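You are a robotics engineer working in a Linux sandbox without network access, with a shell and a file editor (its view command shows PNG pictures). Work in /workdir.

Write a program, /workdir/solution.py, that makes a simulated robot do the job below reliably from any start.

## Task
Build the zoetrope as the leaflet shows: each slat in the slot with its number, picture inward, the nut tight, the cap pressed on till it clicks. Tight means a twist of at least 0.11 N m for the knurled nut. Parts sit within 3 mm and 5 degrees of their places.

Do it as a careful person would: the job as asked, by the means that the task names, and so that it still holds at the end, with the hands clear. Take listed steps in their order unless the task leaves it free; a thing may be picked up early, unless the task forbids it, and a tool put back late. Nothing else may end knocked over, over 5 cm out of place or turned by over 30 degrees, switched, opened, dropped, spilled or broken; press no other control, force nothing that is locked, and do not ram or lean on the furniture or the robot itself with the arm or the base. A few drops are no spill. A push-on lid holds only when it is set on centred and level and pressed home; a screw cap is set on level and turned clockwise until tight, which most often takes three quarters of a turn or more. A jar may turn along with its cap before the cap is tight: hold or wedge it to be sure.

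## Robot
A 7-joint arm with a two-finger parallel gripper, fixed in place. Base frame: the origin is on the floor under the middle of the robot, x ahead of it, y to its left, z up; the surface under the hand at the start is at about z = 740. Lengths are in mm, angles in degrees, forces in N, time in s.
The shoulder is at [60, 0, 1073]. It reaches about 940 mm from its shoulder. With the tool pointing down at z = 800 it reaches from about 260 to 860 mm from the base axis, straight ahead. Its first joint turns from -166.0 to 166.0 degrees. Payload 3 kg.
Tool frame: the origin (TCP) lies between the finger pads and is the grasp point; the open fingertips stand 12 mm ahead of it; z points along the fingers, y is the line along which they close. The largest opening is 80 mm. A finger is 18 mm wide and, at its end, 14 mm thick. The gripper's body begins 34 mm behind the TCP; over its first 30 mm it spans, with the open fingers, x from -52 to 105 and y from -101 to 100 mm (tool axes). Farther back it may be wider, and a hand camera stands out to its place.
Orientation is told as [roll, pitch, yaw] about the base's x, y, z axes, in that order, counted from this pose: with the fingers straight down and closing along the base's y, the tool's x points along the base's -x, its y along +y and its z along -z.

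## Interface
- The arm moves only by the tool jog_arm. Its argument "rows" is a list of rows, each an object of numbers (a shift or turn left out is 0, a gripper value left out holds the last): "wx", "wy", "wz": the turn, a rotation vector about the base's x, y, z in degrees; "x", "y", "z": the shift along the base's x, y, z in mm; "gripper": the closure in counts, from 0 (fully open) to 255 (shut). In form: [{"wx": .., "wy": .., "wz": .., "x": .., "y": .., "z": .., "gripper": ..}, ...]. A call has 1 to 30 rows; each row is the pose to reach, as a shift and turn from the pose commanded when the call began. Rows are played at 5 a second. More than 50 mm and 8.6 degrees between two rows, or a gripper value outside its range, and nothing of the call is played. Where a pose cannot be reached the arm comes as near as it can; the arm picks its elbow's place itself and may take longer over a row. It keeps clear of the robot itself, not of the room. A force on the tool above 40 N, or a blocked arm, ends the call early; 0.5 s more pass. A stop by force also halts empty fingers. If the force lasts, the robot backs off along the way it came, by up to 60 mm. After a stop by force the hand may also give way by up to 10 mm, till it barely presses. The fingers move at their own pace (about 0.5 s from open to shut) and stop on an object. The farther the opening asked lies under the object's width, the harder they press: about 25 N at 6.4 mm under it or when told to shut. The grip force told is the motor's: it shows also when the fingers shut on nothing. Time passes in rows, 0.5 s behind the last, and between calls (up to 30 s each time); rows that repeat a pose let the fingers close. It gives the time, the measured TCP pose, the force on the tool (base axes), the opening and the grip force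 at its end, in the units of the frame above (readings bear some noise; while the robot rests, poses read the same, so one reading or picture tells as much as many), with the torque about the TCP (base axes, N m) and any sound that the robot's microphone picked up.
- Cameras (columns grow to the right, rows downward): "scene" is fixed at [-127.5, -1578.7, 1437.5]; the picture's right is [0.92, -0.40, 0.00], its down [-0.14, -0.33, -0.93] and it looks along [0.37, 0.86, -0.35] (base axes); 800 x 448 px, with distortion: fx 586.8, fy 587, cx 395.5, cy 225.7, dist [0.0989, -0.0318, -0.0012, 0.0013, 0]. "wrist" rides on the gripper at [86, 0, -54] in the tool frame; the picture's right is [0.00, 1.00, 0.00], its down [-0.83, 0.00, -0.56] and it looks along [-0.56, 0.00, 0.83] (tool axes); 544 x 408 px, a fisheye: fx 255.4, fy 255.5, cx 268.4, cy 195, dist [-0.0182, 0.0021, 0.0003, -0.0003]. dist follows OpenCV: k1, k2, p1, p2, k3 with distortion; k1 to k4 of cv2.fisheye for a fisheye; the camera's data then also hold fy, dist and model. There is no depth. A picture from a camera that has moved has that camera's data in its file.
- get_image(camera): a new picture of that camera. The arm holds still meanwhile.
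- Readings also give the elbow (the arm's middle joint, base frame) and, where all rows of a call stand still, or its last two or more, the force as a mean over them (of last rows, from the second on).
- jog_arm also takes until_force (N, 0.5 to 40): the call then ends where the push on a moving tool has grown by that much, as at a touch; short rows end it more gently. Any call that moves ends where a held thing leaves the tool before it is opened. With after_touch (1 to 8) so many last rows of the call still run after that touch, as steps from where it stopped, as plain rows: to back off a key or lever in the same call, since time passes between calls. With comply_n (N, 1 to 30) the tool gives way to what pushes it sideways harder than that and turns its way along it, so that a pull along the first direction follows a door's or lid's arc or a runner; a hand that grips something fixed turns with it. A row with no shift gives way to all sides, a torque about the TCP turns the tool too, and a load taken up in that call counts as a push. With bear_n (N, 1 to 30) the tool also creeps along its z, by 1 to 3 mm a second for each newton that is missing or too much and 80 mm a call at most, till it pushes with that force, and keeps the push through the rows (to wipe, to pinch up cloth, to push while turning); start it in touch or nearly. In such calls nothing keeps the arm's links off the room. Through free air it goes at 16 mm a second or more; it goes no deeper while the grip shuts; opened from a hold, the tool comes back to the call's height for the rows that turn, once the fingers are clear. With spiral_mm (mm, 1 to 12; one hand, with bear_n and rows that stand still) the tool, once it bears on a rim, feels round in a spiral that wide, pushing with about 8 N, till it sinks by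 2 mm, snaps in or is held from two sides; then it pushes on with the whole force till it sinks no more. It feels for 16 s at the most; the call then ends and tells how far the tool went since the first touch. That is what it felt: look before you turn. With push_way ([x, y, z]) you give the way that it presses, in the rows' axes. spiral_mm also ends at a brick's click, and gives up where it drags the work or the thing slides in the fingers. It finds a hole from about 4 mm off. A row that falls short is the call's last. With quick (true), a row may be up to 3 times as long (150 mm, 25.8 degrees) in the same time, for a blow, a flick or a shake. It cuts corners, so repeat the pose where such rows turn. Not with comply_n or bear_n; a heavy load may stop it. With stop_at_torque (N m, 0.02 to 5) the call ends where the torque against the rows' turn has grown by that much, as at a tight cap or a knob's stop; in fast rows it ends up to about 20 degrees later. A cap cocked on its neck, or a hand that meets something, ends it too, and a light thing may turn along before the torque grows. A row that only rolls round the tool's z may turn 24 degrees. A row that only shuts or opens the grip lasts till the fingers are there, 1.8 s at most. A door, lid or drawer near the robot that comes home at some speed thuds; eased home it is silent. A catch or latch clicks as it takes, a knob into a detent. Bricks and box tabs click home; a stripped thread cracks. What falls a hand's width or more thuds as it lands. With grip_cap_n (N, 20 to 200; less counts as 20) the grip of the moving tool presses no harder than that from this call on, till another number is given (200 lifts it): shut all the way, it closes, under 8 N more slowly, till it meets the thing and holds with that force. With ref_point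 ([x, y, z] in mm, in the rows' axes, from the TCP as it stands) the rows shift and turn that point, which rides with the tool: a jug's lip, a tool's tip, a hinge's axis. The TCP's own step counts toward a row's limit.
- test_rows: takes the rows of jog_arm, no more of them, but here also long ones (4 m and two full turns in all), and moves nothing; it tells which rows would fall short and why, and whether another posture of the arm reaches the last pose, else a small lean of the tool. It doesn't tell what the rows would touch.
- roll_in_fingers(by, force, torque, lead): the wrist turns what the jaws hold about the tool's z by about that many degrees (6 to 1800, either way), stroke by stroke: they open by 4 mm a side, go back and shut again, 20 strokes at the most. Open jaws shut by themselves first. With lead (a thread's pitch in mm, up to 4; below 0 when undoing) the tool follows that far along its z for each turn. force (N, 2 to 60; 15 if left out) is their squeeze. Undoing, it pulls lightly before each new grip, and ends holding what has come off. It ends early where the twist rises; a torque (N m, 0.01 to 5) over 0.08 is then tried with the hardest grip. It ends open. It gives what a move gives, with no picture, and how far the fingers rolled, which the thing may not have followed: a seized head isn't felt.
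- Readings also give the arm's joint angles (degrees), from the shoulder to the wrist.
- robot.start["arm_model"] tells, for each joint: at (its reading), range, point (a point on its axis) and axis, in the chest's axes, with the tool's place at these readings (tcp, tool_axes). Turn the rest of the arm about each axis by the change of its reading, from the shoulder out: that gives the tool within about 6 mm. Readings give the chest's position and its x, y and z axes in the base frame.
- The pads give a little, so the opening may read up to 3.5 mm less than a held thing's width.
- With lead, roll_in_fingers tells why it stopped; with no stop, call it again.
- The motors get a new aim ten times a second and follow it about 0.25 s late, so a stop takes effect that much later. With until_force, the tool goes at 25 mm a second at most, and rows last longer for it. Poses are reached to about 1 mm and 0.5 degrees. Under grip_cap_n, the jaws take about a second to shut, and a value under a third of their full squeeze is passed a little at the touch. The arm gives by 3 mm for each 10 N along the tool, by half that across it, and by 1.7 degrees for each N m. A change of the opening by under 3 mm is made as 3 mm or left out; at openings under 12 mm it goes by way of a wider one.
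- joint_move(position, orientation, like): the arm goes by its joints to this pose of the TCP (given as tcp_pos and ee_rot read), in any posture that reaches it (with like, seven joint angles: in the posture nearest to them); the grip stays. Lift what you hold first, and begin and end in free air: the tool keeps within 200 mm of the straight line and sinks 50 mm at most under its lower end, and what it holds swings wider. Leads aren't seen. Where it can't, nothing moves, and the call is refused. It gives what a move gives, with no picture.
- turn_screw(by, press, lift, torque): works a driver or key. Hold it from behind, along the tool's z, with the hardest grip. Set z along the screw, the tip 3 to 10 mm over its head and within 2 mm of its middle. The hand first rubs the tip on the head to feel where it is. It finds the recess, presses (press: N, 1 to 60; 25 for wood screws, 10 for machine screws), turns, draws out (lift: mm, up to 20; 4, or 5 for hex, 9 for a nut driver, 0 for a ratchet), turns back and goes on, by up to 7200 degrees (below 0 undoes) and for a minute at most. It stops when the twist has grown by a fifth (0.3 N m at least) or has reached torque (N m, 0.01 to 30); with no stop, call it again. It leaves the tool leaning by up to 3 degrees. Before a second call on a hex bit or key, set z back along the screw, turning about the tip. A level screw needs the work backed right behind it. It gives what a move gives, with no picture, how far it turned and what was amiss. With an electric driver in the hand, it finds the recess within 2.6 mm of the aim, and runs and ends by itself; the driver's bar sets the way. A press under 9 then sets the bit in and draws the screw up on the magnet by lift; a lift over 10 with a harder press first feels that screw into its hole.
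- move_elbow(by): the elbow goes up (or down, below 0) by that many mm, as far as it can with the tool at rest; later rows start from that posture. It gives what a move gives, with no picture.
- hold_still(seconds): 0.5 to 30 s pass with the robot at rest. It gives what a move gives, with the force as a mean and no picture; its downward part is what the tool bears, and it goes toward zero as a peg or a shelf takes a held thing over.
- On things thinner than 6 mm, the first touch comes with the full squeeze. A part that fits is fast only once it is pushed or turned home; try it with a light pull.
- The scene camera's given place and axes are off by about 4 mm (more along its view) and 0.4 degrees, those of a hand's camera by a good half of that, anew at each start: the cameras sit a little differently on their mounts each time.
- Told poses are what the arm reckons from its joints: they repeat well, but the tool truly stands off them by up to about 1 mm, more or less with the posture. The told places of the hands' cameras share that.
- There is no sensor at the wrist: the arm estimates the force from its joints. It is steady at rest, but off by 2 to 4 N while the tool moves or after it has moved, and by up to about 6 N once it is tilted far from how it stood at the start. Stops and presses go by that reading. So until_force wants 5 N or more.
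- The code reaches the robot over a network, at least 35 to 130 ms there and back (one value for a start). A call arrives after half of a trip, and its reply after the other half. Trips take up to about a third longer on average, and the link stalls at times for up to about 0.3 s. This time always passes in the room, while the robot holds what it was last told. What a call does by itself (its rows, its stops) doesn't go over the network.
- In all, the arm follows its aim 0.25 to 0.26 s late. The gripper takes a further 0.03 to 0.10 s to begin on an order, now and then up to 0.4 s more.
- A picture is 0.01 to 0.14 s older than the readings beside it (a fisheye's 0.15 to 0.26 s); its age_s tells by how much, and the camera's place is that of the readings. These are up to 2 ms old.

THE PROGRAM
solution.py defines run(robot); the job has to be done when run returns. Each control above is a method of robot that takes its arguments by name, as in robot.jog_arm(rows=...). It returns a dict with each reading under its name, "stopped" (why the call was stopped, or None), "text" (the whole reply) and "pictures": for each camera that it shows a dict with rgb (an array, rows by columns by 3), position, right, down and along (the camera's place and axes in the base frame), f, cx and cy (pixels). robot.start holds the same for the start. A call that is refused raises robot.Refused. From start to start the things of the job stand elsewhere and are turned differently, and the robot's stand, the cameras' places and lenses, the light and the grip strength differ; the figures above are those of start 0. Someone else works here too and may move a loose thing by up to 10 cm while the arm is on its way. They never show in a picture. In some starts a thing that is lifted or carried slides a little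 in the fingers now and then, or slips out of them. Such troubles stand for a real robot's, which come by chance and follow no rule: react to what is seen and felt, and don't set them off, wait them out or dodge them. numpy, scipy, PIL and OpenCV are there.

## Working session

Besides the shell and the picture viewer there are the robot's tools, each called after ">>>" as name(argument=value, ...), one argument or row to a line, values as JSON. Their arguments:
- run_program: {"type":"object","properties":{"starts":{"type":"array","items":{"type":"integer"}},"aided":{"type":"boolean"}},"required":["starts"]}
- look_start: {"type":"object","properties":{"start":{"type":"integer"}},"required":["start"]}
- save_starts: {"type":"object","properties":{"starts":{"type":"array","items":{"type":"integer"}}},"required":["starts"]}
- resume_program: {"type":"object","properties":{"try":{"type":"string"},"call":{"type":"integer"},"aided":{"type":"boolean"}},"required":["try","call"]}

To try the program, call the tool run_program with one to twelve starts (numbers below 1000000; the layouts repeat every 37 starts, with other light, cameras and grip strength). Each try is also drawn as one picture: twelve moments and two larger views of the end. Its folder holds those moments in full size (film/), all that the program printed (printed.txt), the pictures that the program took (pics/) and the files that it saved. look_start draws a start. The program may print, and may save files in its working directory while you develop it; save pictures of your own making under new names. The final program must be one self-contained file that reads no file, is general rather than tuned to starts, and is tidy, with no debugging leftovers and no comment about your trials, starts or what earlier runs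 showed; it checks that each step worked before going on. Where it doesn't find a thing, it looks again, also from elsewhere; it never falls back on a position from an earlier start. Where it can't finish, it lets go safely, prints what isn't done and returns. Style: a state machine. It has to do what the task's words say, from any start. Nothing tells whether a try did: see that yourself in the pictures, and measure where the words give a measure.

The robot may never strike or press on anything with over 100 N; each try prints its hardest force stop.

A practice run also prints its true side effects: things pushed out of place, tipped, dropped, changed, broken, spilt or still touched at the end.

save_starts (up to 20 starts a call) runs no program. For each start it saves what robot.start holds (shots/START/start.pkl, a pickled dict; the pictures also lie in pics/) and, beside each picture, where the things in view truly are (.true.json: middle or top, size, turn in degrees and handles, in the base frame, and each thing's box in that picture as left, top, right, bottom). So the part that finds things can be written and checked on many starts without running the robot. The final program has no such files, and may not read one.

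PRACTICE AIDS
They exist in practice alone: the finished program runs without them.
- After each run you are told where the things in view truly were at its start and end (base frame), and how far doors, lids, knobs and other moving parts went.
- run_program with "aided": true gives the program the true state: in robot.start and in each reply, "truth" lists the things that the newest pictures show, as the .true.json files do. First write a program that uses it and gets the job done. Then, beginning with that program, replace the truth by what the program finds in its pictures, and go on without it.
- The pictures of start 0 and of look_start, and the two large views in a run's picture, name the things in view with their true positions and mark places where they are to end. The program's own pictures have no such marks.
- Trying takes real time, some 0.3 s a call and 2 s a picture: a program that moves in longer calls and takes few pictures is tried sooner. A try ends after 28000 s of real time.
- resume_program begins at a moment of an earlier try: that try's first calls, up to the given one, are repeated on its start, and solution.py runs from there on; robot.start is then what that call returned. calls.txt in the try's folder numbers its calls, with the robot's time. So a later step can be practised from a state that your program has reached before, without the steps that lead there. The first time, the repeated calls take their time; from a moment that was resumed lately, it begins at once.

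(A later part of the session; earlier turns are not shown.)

```bash
cd /workdir; cat src/78_scout.py
```

```text
# ---------------------------------------------------------------- looking for things

# Turn from the azimuth, height above the bench, lean, and shift outward and to the left.
CALIBRATION_POSES = [(-90, 250, 0, 0, 0), (-90, 165, 0, 30, -30), (0, 165, 0, 0, 50), (0, 190, 25, 75, -40),
                     (90, 165, 0, -30, -30), (90, 250, 0, 0, 60), (180, 165, 0, 0, 0), (90, 190, 22, 0, 60)]


class Scout:
    """Takes pictures, and enters what they show in the bench's model."""

    def __init__(self, arm, bench, pilot):
        self.arm, self.bench, self.pilot = arm, bench, pilot
        self.just_found = set()

    def look_from(self, poses, close=False):
        """Views from these poses or from as near as the arm gets; only close ones may be taken down among things."""
        views = []
        for pose in poses:
            roomy = close and self.pilot.choose([Grip(pose.place + by * UP, pose.axes, cost=by) for by in (0, 30, 60)],
                                                least=12)
            pose = roomy or self.pilot.aloft(pose)
            if pose is None:
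                continue
            with suppress(Setback):
                self.pilot.travel(Grip(pose.place, pose.axes))
                views.append(self.arm.look())
        if not views:
            raise Setback("there is no place to look from")
        return views

    def look_over(self, place, height, spins=(-90, 0, 90, 180), aside=70, close=False):
        """Views of a place from above and a little aside, with the hand turned in several ways."""
        yaws = self.arm.chain.azimuth(place) + np.array(spins)
        over = at(place, self.bench.table + height)
        return self.look_from((Pose(over - aside * heading(yaw), tool_axes(yaw)) for yaw in yaws), close)

    def look_round(self, thing, pose):
        """Views of a thing from five sides, from as near as suits its size, and steeply if it lies in the drum."""
        bench, middle, small = self.bench, pose.world(thing.middle), thing in STACK
        aside = 0 if small else -25 if thing in SLATS and bench.ground(middle)[2] > bench.table else 70
        return self.look_over(middle, middle[2] - bench.table + (50 if small else 150), (-110, -40, 30, 100, 170),
                              aside, small)

    def sweep(self, reach, azimuths, lean):
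        azimuths = np.unique(np.clip(azimuths, -105, 105))
        if abs(azimuths[-1] - self.arm.joints[0]) < abs(azimuths[0] - self.arm.joints[0]):
            azimuths = azimuths[::-1]
        return self.look_from(Pose(self.arm.chain.polar(reach, azimuth, self.bench.table + 320),
                                   tool_axes(azimuth, lean)) for azimuth in azimuths)

    def sweep_near(self, shift=0.0):
        return self.sweep(400, np.arange(-105, 106, 35) + shift, 0)

    def sweep_far(self, shift=0.0):
        return self.sweep(660, self.arm.chain.azimuth(self.bench.place(FOOT)) + np.arange(-66, 67, 22) + shift, 20)

    def plan(self, views, centre, height, half, step):
        return Plan(views, at(centre, self.bench.table + height), half, step, self.bench.wood)

    def calibrate_on_disk(self):
        bench, disk = self.bench, self.bench.place(DISK)
        frame = upright(disk, self.arm.chain.azimuth(disk))
        views = self.look_from(frame.carry(Pose(np.array([out, left, height]), tool_axes(spin, lean)))
                               for spin, height, lean, out, left in CALIBRATION_POSES)
        errors, table, left_over = calibrate([view.shot for view in views], disk, bench.table)
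        if left_over > 0.5:
            raise Setback("the pictures of the disk do not agree")
        self.arm.errors, bench.table = errors, table
        return [View(view.shot, errors) for view in views]

    def survey(self, shift):
        """Looks over the whole bench, sets the camera right, and finds the kit."""
        arm, bench = self.arm, self.bench
        views = self.sweep_near(shift)
        spots = spot_disk(self.plan(views, arm.chain.shoulder, Disk.FLOOR, 850, 4))
        if not spots:
            raise Setback("the disk does not show")
        bench.enter(DISK, upright(at(spots[0], bench.table)))
        bench.wood = wood_tone(views, bench.pose(DISK))
        near = self.calibrate_on_disk()
        views = [View(view.shot, arm.errors) for view in views]
        if not (self.find_disk(near, spots[0], 30) and self.find_foot(views, arm.chain.shoulder, 850)):
            raise Setback("the disk or the foot does not show")
        self.chart(views + self.sweep_far(shift / 2))

    def chart(self, views):
        bench, foot = self.bench, self.bench.place(FOOT)
        if not (self.find_foot(views, foot, 110) and self.find_hoop(views, foot, 700)):
            raise Setback("the foot or the hoop does not show")
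        facing = bearing_of(bench.place(HOOP) - bench.place(DISK)) + 90
        facing += 180 * (heading(facing) @ (self.arm.chain.shoulder - foot) < 0)
        leaflets = spot_leaflet(self.plan(views, foot, 0, 800, 4), facing)
        if not leaflets or not self.find_racks(views, facing):
            raise Setback("the leaflet or a rack does not show")
        bench.enter(LEAFLET, leaflets[0])
        low, high = (self.plan(views, foot, height, 750, 3) for height in (10, 30))
        for part in (COLUMN, BEARING, COLLAR, NUT, CAP):
            self.pick_out(part, views, high if part is COLUMN else low, 0.25)
        bench.mark_extent()

    def accept(self, thing, fits, least, points=12):
        """Enters the best of some fits, if enough of its outline lies on edges."""
        best = max(fits, key=lambda fit: fit.share(points), default=None)
        if best is None or best.share(points) < least:
            return False
        self.bench.enter(thing, upright(best.pose.place, best.pose.facing))
        return True

    def fit_disk(self, views, centre, half, spread):
        """The first fit of the disk near a place whose lines and hues agree with the views; None if there is none."""
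        bench, filled = self.bench, self.bench.filled(DISK)
        floor = at(centre, (bench.home(DISK).place[2] if DISK in bench.done else bench.table) + Disk.FLOOR)
        for spot in [floor] + spot_disk(Plan(views, floor, half + 80, 2.0)):
            for facing in (bench.pose(DISK).facing, slot_one(views, spot)):
                fit = fit_outline(views, partial(DISK.outline, filled=filled), upright(spot - Disk.FLOOR * UP, facing),
                                  spread, 7, lines=True)
                if fit.share(30) > 0.6 and sectors_agree(views, fit.pose, filled):
                    return fit
        return None

    def find_disk(self, views, centre, half):
        return self.accept(DISK, filter(None, [self.fit_disk(views, centre, half, TURNING)]), 0)

    def fit_standing(self, thing, views, guesses, reach):
        return [fit_outline(views, thing.outline, upright(at(guess, self.bench.table)), SLIDING, reach)
                for guess in guesses]

    def find_foot(self, views, centre, half):
        guesses = spot_round(self.plan(views, centre, Foot.EDGE, half + Foot.RADIUS, 3), "green", 0, Foot.RADIUS, 0.4)
        return self.accept(FOOT, self.fit_standing(FOOT, views, guesses, 7), 0.4, 30)

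    def find_hoop(self, views, centre, half):
        plan = self.plan(views, centre, Hoop.HEIGHT, half + Hoop.SKIRT, 3)
        guesses = spot_round(plan, "red", Hoop.INNER, Hoop.SKIRT + 8, 0.3)
        return self.accept(HOOP, self.fit_standing(HOOP, views, guesses, 7), 0.3, 40)

    def fit_racks(self, views, centre, half, facing, filled):
        plan = self.plan(views, centre, Rack.FLOOR + Slat.HEIGHT - 5, half + 220, 3)
        return [fit_outline(views, posed(Slat.head, *filled), guess.raised(self.bench.table - guess.place[2]),
                            TURNING / 1.5, 5) for guess in spot_racks(plan, facing, filled)]

    def find_racks(self, views, facing):
        """Finds both full racks, and numbers their slats by the hues of the balls."""
        bench = self.bench
        fits = sorted(self.fit_racks(views, bench.place(FOOT), 380, facing, Rack.slots), key=Fit.share)[-2:]
        colours = np.array([ball_colour(views, fit.pose.carry(slot)) for fit in fits for slot in Rack.slots])
        errors = hue_error(colours[:, None], Slat.HUES)
        slots, numbers = linear_sum_assignment(errors ** 2)
        if len(fits) < 2 or errors[slots, numbers].max() > 25:
            return False
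        for rack, fit in zip(RACKS, fits):
            self.accept(rack, [fit], 0)
        for (rack, slot), index in zip(product(RACKS, Rack.slots), numbers):
            bench.put(SLATS[index], rack, slot)
        return True

    def pick_out(self, part, views, plan, least):
        """Finds a small part that stands on the bench, by its tint and then by its outline."""
        bench = self.bench
        depth, side, _ = np.moveaxis(bench.pose(LEAFLET).local(plan.grid), -1, 0)
        masked = (depth < 0) & (abs(side) < Leaflet.WIDTH / 2)
        masked |= plan.within(bench.place(DISK), Disk.RADIUS * (DISK not in bench.done))
        masked |= plan.within(bench.place(HOOP), Hoop.SKIRT + 4) & ~plan.within(bench.place(HOOP), Hoop.INNER - 4)
        for other in STACK:
            if other is not part and bench.knows(other):
                masked |= plan.within(bench.place(other), other.radius)
        guesses = spot_round(plan, part.tint, part.hole, part.radius, 0.2, masked)
        return self.accept(part, self.fit_standing(part, views, guesses, 5), least)

    def find(self, thing, views, centre, half):
        """Finds a thing that stands by itself, within this distance of a place."""
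        if thing in RACKS:
            fits = self.fit_racks(views, centre, half, self.bench.pose(thing).facing, self.bench.filled(thing))
            return self.accept(thing, [fit for fit in fits if self.holds_its_slats(thing, views, fit.pose)], 0.4)
        finder = {DISK: self.find_disk, FOOT: self.find_foot, HOOP: self.find_hoop}.get(thing)
        if finder:
            return finder(views, centre, half)
        far = half > 60
        plan = self.plan(views, centre, thing.height - 4, half + 2 * thing.radius, 3 if far else 1.5)
        return self.pick_out(thing, views, plan, 0.35 if far else 0.5)

    def holds_its_slats(self, rack, views, pose):
        return np.median([hue_error(ball_colour(views, pose.carry(slot)), slat.hue)
                          for slat, slot in zip(self.bench.slats_in(rack), self.bench.filled(rack))]) < 25

    def check(self, thing, view, half=30):
        """Measures a thing anew from close by; one that a search has just found may fail to show in one view."""
        stands = self.find(thing, [view], self.bench.place(thing), half)
        if stands and thing.stances:
            stands = fit_stance([view], thing, self.bench.place(thing)).pose.tilt < 1
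        if not stands and thing not in self.just_found:
            raise Lost(thing)

    def check_spindle(self, view):
        self.check(DISK if DISK in self.bench.done else FOOT, view, 20)

    def check_drum(self, view):
        """Sees by the heads of its slats that the full drum stands where it stood."""
        drum = self.bench.pose(DISK)
        fit = fit_outline([view], posed(Slat.head, *DISK.slots), drum, TURNING, 5)
        if (fit.share(30) < 0.3 or apart(fit.pose.place, drum.place) > 6) and DISK not in self.just_found:
            raise Lost(DISK)

    def face_slat(self, slat, grip):
        """A view of a slat in its rack, of its front if that can be had, with the hand turned much as for this grip."""
        pose, solids = self.bench.pose(slat), self.bench.solids((slat, self.bench.holder(slat)))
        ball, stands = pose.world(Slat.HEIGHT / 2 * UP), []
        for yaw, front, rise in product((60, 90, 120, -60, -90, -120), (90, 60, -90), (135, 165, 195, 225)):
            stand = pose.carry(Grip(np.array([front, 0, rise]), tool_axes(yaw), grip.opening))
            sight = stand.world(CAMERA) - ball
            hidden = cylinder_distance(solids, ball, unit(sight), 30, np.linalg.norm(sight), 0) < 12
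            if abs(unit(sight) @ pose.axes[:, 0]) > 0.3:
                turned = angle_between(stand.axes, grip.axes)
                stands.append(stand.dearer(rise / 10 - front / 6 + turned / 10 + 99 * hidden))
        stand = self.pilot.choose(stands)
        if stand is None:
            raise Setback(f"there is no place from which to look at {slat.name}")
        self.pilot.travel(stand)
        return self.arm.look()

    def check_slat(self, slat, view):
        """Measures a slat in its rack anew, and the rack as long as it holds enough slats; tells the slat's pose."""
        bench = self.bench
        rack, slot = bench.stands[slat]
        row = fit_outline([view], posed(Slat.head, *bench.filled(rack)), bench.pose(rack),
                          TURNING * [0.5, 0.5, 1, 1, 1, 0.15], 7)
        own = fit_outline([view], Slat.head, row.pose.carry(slot), np.array([0.5, 0.5, 0.01, 0.01, 2, 0.3]), 4)
        from_behind = own.pose.local(view.origin)[0] < 0
        if own.share() > 0.5 and (from_behind or hue_error(ball_colour([view], own.pose), slat.hue) < 25):
            if len(bench.filled(rack)) > 3:
                self.accept(rack, [row], 0)
            return upright(own.pose.place, own.pose.facing)
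        if slat in self.just_found:
            return bench.pose(slat)
        raise Lost(slat)

    def is_home(self, part, views):
        """Whether a part shows at its place on the spindle, in views from close above that."""
        home = self.bench.home(part)
        if part is DISK:
            facing = slot_one(views, home.world(Disk.FLOOR * UP))
            fit = fit_outline(views, DISK.outline, home.spun(facing), TURNING, 5, lines=True)
        else:
            fit = fit_outline(views, part.outline, home, SLIDING / 4, 3)
        return fit.share(60 * len(views)) > 0.5 and apart(fit.pose.place, home.place) < 2.5

    def measure_held(self, spin):
        """Corrects the grip by how the thing shows over bare bench, as it may have slid or swung between the pads."""
        thing, grip = self.pilot.load
        view, = self.look_over(self.bench.free_spots[self.bench.clearances().argmax()], 0, (spin,))
        tool, outline = view.shot.tool, posed(thing.outline, grip.holding(upright(0 * UP)))
        fit = fit_outline([view], outline, tool, BETWEEN_PADS, 16)
        if fit.share() > 0.5:
            self.pilot.load = thing, grip.holding(fit.pose).relate(replace(grip, place=tool.place, axes=tool.axes))

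    def measure_hoop(self, view):
        """Corrects the grip by how the hoop shows in the hand, where its far side may droop or rise."""
        grip, tool = self.pilot.load[1], self.arm.aim
        guesses = (grip.holding(tool.carry(Pose(0 * UP, turn(droop * FRONT)))) for droop in (0, 1.5, -1.5, 3, -3))
        fit = max((fit_outline([view], HOOP.outline, guess, TILTING, 7) for guess in guesses), key=Fit.share)
        if fit.share(40) < 0.3:
            raise Setback("the hoop does not show in the hand")
        self.pilot.load = HOOP, fit.pose.relate(replace(grip, place=tool.place, axes=tool.axes))

    def search(self, thing, lost_at):
        """Looks for a thing near where it was lost, then from higher up, and then all over the bench.

        If it shows clearly nowhere, it may be half hidden at the place that looked most like it.
        """
        bench, views, misses = self.bench, [], []
        centre = bench.place(thing if thing in bench.stands else FOOT) if lost_at is None else lost_at
        self.just_found.add(thing)
        may_be_home = thing is bench.next and thing in STACK and thing.slides and apart(centre, bench.place(FOOT)) < 60
        if may_be_home and self.is_home(thing, self.look_over(bench.place(FOOT), 185, aside=0)):
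            bench.mount(thing)
            return
        for look, half in ((partial(self.look_over, centre, 230), 170), (partial(self.look_over, centre, 330), 380),
                           (self.sweep_near, 700), (self.sweep_far, 900)):
            with suppress(Setback):
                views += look()
                if (self.find_standing(thing, views, centre, half)
                        or self.find_fallen(thing, views, centre, half, misses)):
                    return
        trust, pose = max(misses, key=lambda miss: miss[0], default=(0, None))
        if trust < 0.38:
            raise GiveUp(f"the {thing.name} is not to be found")
        bench.enter_fallen(thing, pose)

    def find_standing(self, thing, views, centre, half):
        """Finds a thing upright on the bench.

        For a slat it only looks where its rack is, and for a small part where that may be.
        """
        bench = self.bench
        if thing not in SLATS:
            return self.find(thing, views, centre, half) and not thing.stances
        if bench.knows(thing) and bench.holder(thing):
            self.find(bench.holder(thing), views, bench.place(bench.holder(thing)), 110)
        return False

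    def find_fallen(self, thing, views, centre, half, misses):
        """Finds a thing that lies in any way; the likeliest poses are looked at again from all round.

        Those that do not stand up to that are added to the misses, and are less likely from then on.
        """
        bench = self.bench
        if thing not in ORDER or (thing is DISK and DISK in bench.done):
            return False
        if thing is DISK:
            fit = self.fit_disk(views, centre, half, 3 * FREE)
            if fit:
                bench.enter_fallen(DISK, fit.pose)
            return bool(fit)

        def promise(verdict):
            trust, pose = verdict
            return trust * 0.6 ** sum(apart(pose.world(thing.middle), miss.world(thing.middle)) < 25
                                      for _, miss in misses)

        hunt = Hunt(thing, views, bench)
        guesses = [bench.home(thing), *([bench.pose(thing)] if thing in bench.stands else [])]
        verdicts = hunt.best(guesses, hunt.seeds(centre, half, self.arm.chain.shoulder))
        for _ in range(2):
            verdict = max(verdicts, key=promise)
            if promise(verdict) < 0.17:
                break
            misses.append((0, verdict[1]))
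            with suppress(Setback):
                trust, pose = Hunt(thing, self.look_round(thing, verdict[1]), bench).confirm(verdict[1])
                if trust > 0.5:
                    bench.enter_fallen(thing, pose)
                    return True
                if trust > 0.38:
                    misses[-1] = trust, pose
        return False
```

```bash
cd /workdir; cat src/80_plan.py; cat src/70_bench.py
```

```text
# ---------------------------------------------------------------- thinking ahead

YAWS = np.arange(0, 360, 15.0)


def from_above(grip):
    return grip.axes[2, 2] < -0.52 and abs(grip.axes[2, 1]) < 0.48


class Planner:
    """Works out where to take hold and where to put things, on the bench as it is or as it will be."""

    def __init__(self, arm, bench):
        self.arm, self.bench, self.pilot = arm, bench, Pilot(arm, bench)

    def on(self, bench):
        return Planner(self.arm, bench)

    def best(self, grips, without, rises, **demands):
        """The best of some grips, with a small liking for those that turn the hand least."""
        grips = [grip.dearer(angle_between(self.arm.aim.axes, grip.axes) / 60) for grip in grips if from_above(grip)]
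        return self.pilot.choose(grips, without, rises, **demands)

    def grip(self, thing, grips=None, **demands):
        """The best grip on a thing where it is; fingers that shut along a slope are disliked."""
        pose = self.bench.pose(thing)
        ground = max(self.bench.table, pose.world(thing.points)[:, 2].min())
        grips = [pose.carry(grip).over(ground) for grip in (thing.grips if grips is None else grips)]
        return self.best([grip.dearer(400 * abs(grip.axes[2, 1])) for grip in grips], (thing,), (0, thing.rise),
                         **demands)

    def true_grip(self, thing, **demands):
        return self.grip(thing, [grip for grip in thing.grips if grip.true], **demands)

    def is_handy(self, thing):
        """Whether there will be a good grip on a thing when its turn has come; a slat may be taken before that."""
        return self.on(self.bench.before(SLATS[0] if thing in SLATS else thing)).true_grip(thing, least=7) is not None

    def gets_cramped(self, slat):
        """Whether a slat had better go to another slot of a rack now, before the drum's wall grows up beside it."""
        later = self.on(self.bench.before(slat)).true_grip(slat, least=7)
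        if later and later.cost < 50:
            return False
        grip = self.suited_grip(slat, (grip for grip in slat.grips if grip.true), self.free_slot)
        return grip is not None and (later is None or grip.cost < later.cost - 25)

    def fits_home(self, slat, grip):
        """Whether it is a slat's turn, and it can go into its slot with this grip as the drum stands."""
        at_home = self.bench.home(slat).carry(grip)
        return slat is self.bench.next and bool(self.best([at_home], (slat,), (0, 25)))

    def suited_grip(self, slat, grips, suits):
        """The best of some grips on a slat that passes a test, to which it is told in the slat's frame."""
        pose = self.bench.pose(slat)
        return self.grip(slat, grips, accept=lambda grip: suits(slat, pose.relate(grip)))

    def direct_grip(self, slat):
        return self.suited_grip(slat, (grip for grip in slat.grips if grip.true), self.fits_home)

    def passing_grip(self, slat):
        """A grip with which a slat can be stood in some slot."""
        return self.suited_grip(slat, filter(from_above, slat.grips), self.free_slot)

    def easy_slats(self, facings):
        """For each facing of the drum, how many of the next slats could go in without turning it."""
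        bench, counts = self.bench, np.zeros(len(facings), int)
        for count, slat in enumerate(slat for slat in bench.left if slat in SLATS and bench.knows(slat)):
            sides = ([grip for grip in slat.grips if grip.true and side * grip.axes[0, 1] > 0] for side in (1, -1))
            grips = [bench.pose(slat).relate(grip) for grip in map(partial(self.grip, slat), sides) if grip]
            for i in np.flatnonzero(counts == count):
                slots = [upright(bench.home(DISK).place, facings[i] + by).carry(HOMES[slat][1]) for by in (-5, 5)]
                counts[i] += any(self.pilot.reaches(slot.carry(grip) for slot in slots)
                                 for grip in grips or slat.straight)
        return counts

    def walled_in(self, facing):
        """How many slats would have no straight grip once the first three stand in a drum that faces this way."""
        bench = self.bench.before(SLATS[3]).imagined(DISK, upright(self.bench.place(FOOT), facing))
        return sum(not self.on(bench).grip(slat, slat.straight, least=7) for slat in SLATS[3:])

    def over_spindle(self, part, grip):
        """The tool's pose that holds a part over the spindle's tip; the disk is turned to suit its slats."""
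        tip = self.bench.pose(FOOT).world((Foot.SPINDLE + 14) * UP)
        grips = [replace(upright(tip, yaw).carry(grip), cost=0) for yaw in YAWS]
        if part is DISK:
            costs = 8 * (12 - self.easy_slats(YAWS)) + [50 * self.walled_in(facing) for facing in YAWS]
        else:
            costs = [abs(wrap(grip.facing - self.arm.chain.azimuth(tip) - 225)) / 10 for grip in grips]
        return self.best(map(Grip.dearer, grips, costs), (FOOT, *STACK), (0, -65 if part.slides else -20))

    def free_spot(self, thing, grip):
        """The tool's pose that puts a thing on the bench where there will be a good grip on it.

        It is held as it rests, or else tipped so little, or so little above the bench, that it settles that way.
        """
        bench = self.bench
        space = bench.clearances() - np.abs(thing.points - thing.middle).max()
        costs = np.linalg.norm(bench.free_spots - self.arm.aim.place, axis=1) + 20 * np.clip(60 - space, 0, None)

        def is_roomy(spot):
            return self.on(bench.before(thing).imagined(thing, upright(spot))).grip(thing, thing.straight, least=14)

        def leaves_handy(most, down):
            later = thing in SLATS and self.on(bench.imagined(thing, grip.holding(down))).passing_grip(thing)
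            return thing not in SLATS or (later and later.cost < most)

        spots = [bench.free_spots[i] for i in np.argsort(costs) if space[i] > 15]
        spots = list(islice(filter(is_roomy, spots[::3]), 12))
        ways = product((85, 200), range(len(thing.rests)), thing.tips, (0, 4))
        for most, order, tip, gap in sorted(ways, key=lambda way: (way[0], 4.5 * way[1] + abs(way[2]) + way[3])):
            way = thing.lying(gap * UP, turn(thing.rests[order]) @ turn(tip * grip.axes[:, 1])).carry(grip)
            if not from_above(way) or way.place[2] < 2 + box_depth(HAND, way.axes):
                continue
            for spot in spots:
                downs = (upright(spot, yaw).carry(replace(way, cost=0)) for yaw in YAWS)
                down = self.best(downs, (), (0, 45), least=2, accept=partial(leaves_handy, most))
                if down:
                    return down
        return None

    def free_slot(self, slat, grip):
        """The holder and the slot for a slat held with this grip: its own, or one that it can be taken from again."""
        bench = self.bench
        if self.fits_home(slat, grip):
            return HOMES[slat]
        for holder in (DISK, *RACKS) if slat is bench.next else RACKS:
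            for slot in bench.free_slots(holder):
                pose = bench.pose(holder).carry(slot)
                if (self.best([pose.carry(grip)], (slat,), (0, 40), least=7)
                        and self.on(bench.imagined(slat, pose).before(slat)).grip(slat, slat.straight, least=7)):
                    return holder, slot
        return None

    def drum_turn(self, turns):
        """The first of these turns that can be made by a slat in the drum, with that slat and its grip."""
        drum = self.bench.pose(DISK)
        for by, slat in product(turns, self.bench.slats_in(DISK)[::-1]):
            arc = [drum.spun(angle) for angle in np.linspace(0, by, int(abs(by) / 10) + 2)]
            grip = self.grip(slat, slat.straight,
                             accept=lambda grip: self.pilot.reaches(pose.carry(drum.relate(grip)) for pose in arc))
            if grip:
                return by, slat, grip
        return None

    def in_the_way(self, thing):
        """The few slats that have to leave the drum before a thing can be gripped; none if that does not help."""
        pose = self.bench.pose(thing)
        bench = self.bench.imagined(thing, pose)
        seated = sorted(bench.slats_in(DISK), key=lambda slat: -apart(bench.place(slat), pose.world(thing.middle)))
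        bench.away.update(seated)
        if not self.on(bench).grip(thing):
            return []
        for slat in seated:
            bench.away.remove(slat)
            if not self.on(bench).grip(thing):
                bench.away.add(slat)
        return [slat for slat in seated[::-1] if slat in bench.away]

    def slides(self, thing):
        """The ways, as rows of shifts, along which a thing can slide to where it can be gripped; the shortest first."""
        bench, pose = self.bench, self.bench.pose(thing)
        points, solids = pose.world(thing.points), bench.solids((thing,))
        low, inside = cKDTree(solids[solids[:, 2] < bench.table + 30, :2]), cKDTree(bench.free_spots[:, :2])

        def crowding(shift):
            return np.maximum(10 - low.query((points + shift)[:, :2])[0], 0).sum()

        def outside(shift):
            return inside.query((pose.world(thing.middle) + shift)[:2])[0]

        grips = [grip for grip in thing.grips if from_above(pose.carry(grip))]
        ways, reached, farthest = [[0 * UP]], {(0, 0, 0)}, outside(0) + 20
        for way in ways:
            moved, crowded = self.on(bench.imagined(thing, pose.shifted(way[-1]))), crowding(way[-1])
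            if len(way) > 2 and not crowded and moved.grip(thing, grips[::len(grips) // 100 + 1], least=14):
                yield way
            for shift in way[-1] + lattice([0, 14, -14], [0, 14, -14], 0) * (len(way) < 18):
                if tuple(shift) not in reached and crowding(shift) <= crowded and outside(shift) < farthest:
                    reached.add(tuple(shift))
                    ways.append([*way, shift])

    def drag(self, thing):
        """The way of the shut fingers that press on a thing and slide it, as a whole or its first half for now."""
        pose = self.bench.pose(thing)
        points = pose.world(thing.points)
        tops = (at(spot, points[np.hypot(*(points - spot).T[:2]) < 15, 2].max())
                for spot in pose.world(thing.middle * [[1], [0.4], [1.6]]))
        pokes = (Grip.poke(top, yaw, lean).dearer(apart(top, pose.world(thing.middle)))
                 for top, yaw, lean in product(tops, YAWS, (0, 15, -15, 30, -30, 45)))
        pokes = [poke for poke in pokes if self.pilot.choose([poke], (thing,), (0, 30))]
        ways = list(islice(self.slides(thing), 0, 24, 3)) if pokes else []
        for way in ways + [way[:len(way) // 2 + 1] for way in ways]:
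            poke = self.best(pokes, (thing,), (0,), accept=lambda poke: all(
                self.pilot.choose([poke.shifted(shift)], (thing,)) for shift in way[::-1]))
            if poke:
                return [poke.shifted(shift) for shift in way]
        return None

    def rack_shift(self, thing, dragged):
        """A short drag of a rack that makes a thing handy, with the slat and the grip to drag it by."""
        bench = self.bench
        racks = [rack for rack in RACKS if apart(bench.place(rack), bench.place(thing)) < 290]
        for length, rack, direction in product((16, 24, 32, 42), racks, range(0, 360, 30)):
            by, slats = length * heading(direction) - dragged[rack], bench.slats_in(rack)
            after = self.on(bench.imagined(rack, bench.pose(rack).shifted(by)))
            if not (self.has_way(rack, by) and (after.is_handy(thing) if thing in SLATS else after.grip(thing, least=6))
                    and all(map(after.is_handy, slats))):
                continue
            for slat in sorted(slats, key=lambda slat: apart(bench.place(slat), bench.place(rack))):
                grip = self.grip(slat, slat.straight, least=7,
                                 accept=lambda grip: after.pilot.choose([grip.shifted(by)], (slat,), (0, 45)))
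                if grip:
                    return by, slat, grip
        return None

    def has_way(self, rack, by):
        """Whether a rack with its slats can slide so far without meeting anything, now or later."""
        bench, load = self.bench, (rack, *self.bench.slats_in(rack))
        others = cKDTree(np.r_[bench.solids(load), bench.before(HOOP).solids(load)])
        points = np.concatenate([bench.pose(thing).world(thing.points) for thing in load])
        gaps = [others.query(points + share * by)[0].min() for share in (0, 0.33, 0.67, 1)]
        return min(gaps) > min(gaps[0] - 1, 6)


# ---------------------------------------------------------------- what is known of the bench

class Bench:
    """Where everything was seen last: each thing's holder, if it has one, and its pose on that.

    Things that have been taken up or have gone missing since are away.
    """

    def __init__(self):
        self.table = 740.0
        self.wood = np.zeros(3)
        self.free_spots = np.zeros((0, 3))
        self.stands = {}
        self.away = set()
        self.done = []
        self.postponed = set()

    @property
    def left(self):
        """The things that are not in their places yet, in the leaflet's order.

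        A slat that lies in the drum comes before the others, and a postponed one after them.
        """
        things = (thing for thing in ORDER if thing not in self.done)
        return sorted(things, key=lambda thing: (thing is HOOP, thing in self.postponed, not self.in_drum(thing)))

    @property
    def next(self):
        return next(iter(self.left), None)

    def knows(self, thing):
        return thing in self.stands and thing not in self.away

    def holder(self, thing):
        return self.stands[thing][0]

    def pose(self, thing):
        holder, pose = self.stands[thing]
        return self.pose(holder).carry(pose) if holder else pose

    def place(self, thing):
        return self.pose(thing).place

    def home(self, thing):
        holder, pose = HOMES[thing]
        return self.pose(holder).carry(pose)

    def slats_in(self, holder):
        return [slat for slat in SLATS if self.knows(slat) and self.holder(slat) is holder]

    def filled(self, holder):
        return [self.stands[slat][1] for slat in self.slats_in(holder)]

    def free_slots(self, holder):
        """The empty slots of a holder, each either way round."""
        taken = self.filled(holder)
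        free = (slot for slot in holder.slots if all(apart(slot.place, other.place) > 9 for other in taken))
        return [way for slot in free for way in (slot, slot.spun(180))]

    def ground(self, point):
        """The spot under a point, on the bench or on the disk's floor."""
        floor = self.pose(DISK).world(Disk.FLOOR * UP)
        on_disk = self.knows(DISK) and apart(point, floor) < Disk.SLOTS and point[2] > floor[2]
        return at(point, floor[2] if on_disk else self.table)

    def lies_askew(self, thing):
        """Whether a thing is neither in a holder nor standing on the bench as it did at first."""
        holder, pose = self.stands[thing]
        return not holder and (thing in SLATS or pose.tilt > 1 or pose.place[2] > self.table + 1)

    def in_drum(self, thing):
        """Whether this is a slat that has fallen onto the disk."""
        return (thing in SLATS and self.knows(thing) and self.lies_askew(thing)
                and self.ground(self.pose(thing).world(thing.middle))[2] > self.table)

    def put(self, thing, holder, pose):
        self.stands[thing] = holder, pose
        self.away.discard(thing)
        if HOMES.get(thing) == (holder, pose) and thing not in self.done:
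            self.done.append(thing)

    def mount(self, thing):
        self.put(thing, *HOMES[thing])

    def lose(self, thing):
        self.away.add(thing)
        self.done = [other for other in self.done if other is not thing]

    def enter(self, thing, pose):
        """Notes where a thing was seen; the disk on its spindle also tells where the foot is."""
        if thing is DISK and DISK in self.done:
            self.put(FOOT, None, upright(at(pose.place, self.table)))
            self.put(DISK, FOOT, HOMES[DISK][1].spun(pose.facing))
        else:
            self.put(thing, None, pose)

    def enter_fallen(self, thing, pose):
        """Notes a thing that may lie in any way; one that is all but in a slot, on the spindle or flat is set right."""
        self.lose(thing)
        middle, lowest = pose.world(thing.middle), pose.world(thing.points)[:, 2].min()
        for holder in (DISK, *RACKS) if thing in SLATS else ():
            for slot in self.free_slots(holder):
                stand = self.pose(holder).carry(slot)
                if np.linalg.norm(stand.world(thing.middle) - middle) < 6 and angle_between(stand.axes, pose.axes) < 7:
                    return self.put(thing, holder, slot)
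        if thing in (NUT, CAP) and apart(middle, self.place(FOOT)) < 4 and pose.tilt < 15:
            return self.put(thing, FOOT, upright((pose.place[2] - self.table) * UP))
        for up in (turn(rest)[2] for rest in thing.rests):
            if lowest < self.table + 3 and pose.axes[2] @ up > np.cos(np.radians(4)):
                error = Rotation.align_vectors(UP, pose.axes @ up)[0].as_matrix()
                pose = thing.lying(at(middle, self.table), error @ pose.axes)
        return self.put(thing, None, pose)

    def imagined(self, thing, pose):
        """The bench as it would be with a thing at another pose."""
        other = copy(self)
        other.stands, other.away, other.done = dict(self.stands), set(self.away), list(self.done)
        other.enter(thing, pose)
        return other

    def before(self, thing):
        """The bench as it will be when this thing's turn has come."""
        later = self.imagined(FOOT, self.pose(FOOT))
        for earlier in ORDER[:ORDER.index(thing)]:
            if earlier not in (*self.done, *self.postponed):
                later.mount(earlier)
        return later

    def solids(self, without=()):
        """Points on everything but these things."""
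        things = (thing for thing in self.stands if thing not in without and thing not in self.away)
        return np.concatenate([np.zeros((1, 3)), *(self.pose(thing).world(thing.points) for thing in things)])

    def tallest(self):
        """The height of the highest thing but the leaflet."""
        return max(self.table + Foot.SPINDLE, self.solids((LEAFLET,))[:, 2].max())

    def clearances(self):
        """How far each free spot is from all things, and from where the drum will be."""
        taken = np.r_[self.solids(), self.home(DISK).world(DISK.points)]
        return cKDTree(taken[:, :2]).query(self.free_spots[:, :2])[0]

    def mark_extent(self):
        """Notes the spots among the kit, where there is surely bench to set something down on."""
        hull = cv2.convexHull(self.solids()[1:, :2].astype(np.float32))
        spots = level_grid(self.place(FOOT), self.table, 700, 20).reshape(-1, 3)
        self.free_spots = spots[[cv2.pointPolygonTest(hull, (x, y), True) > 35 for x, y, _ in spots]]
```

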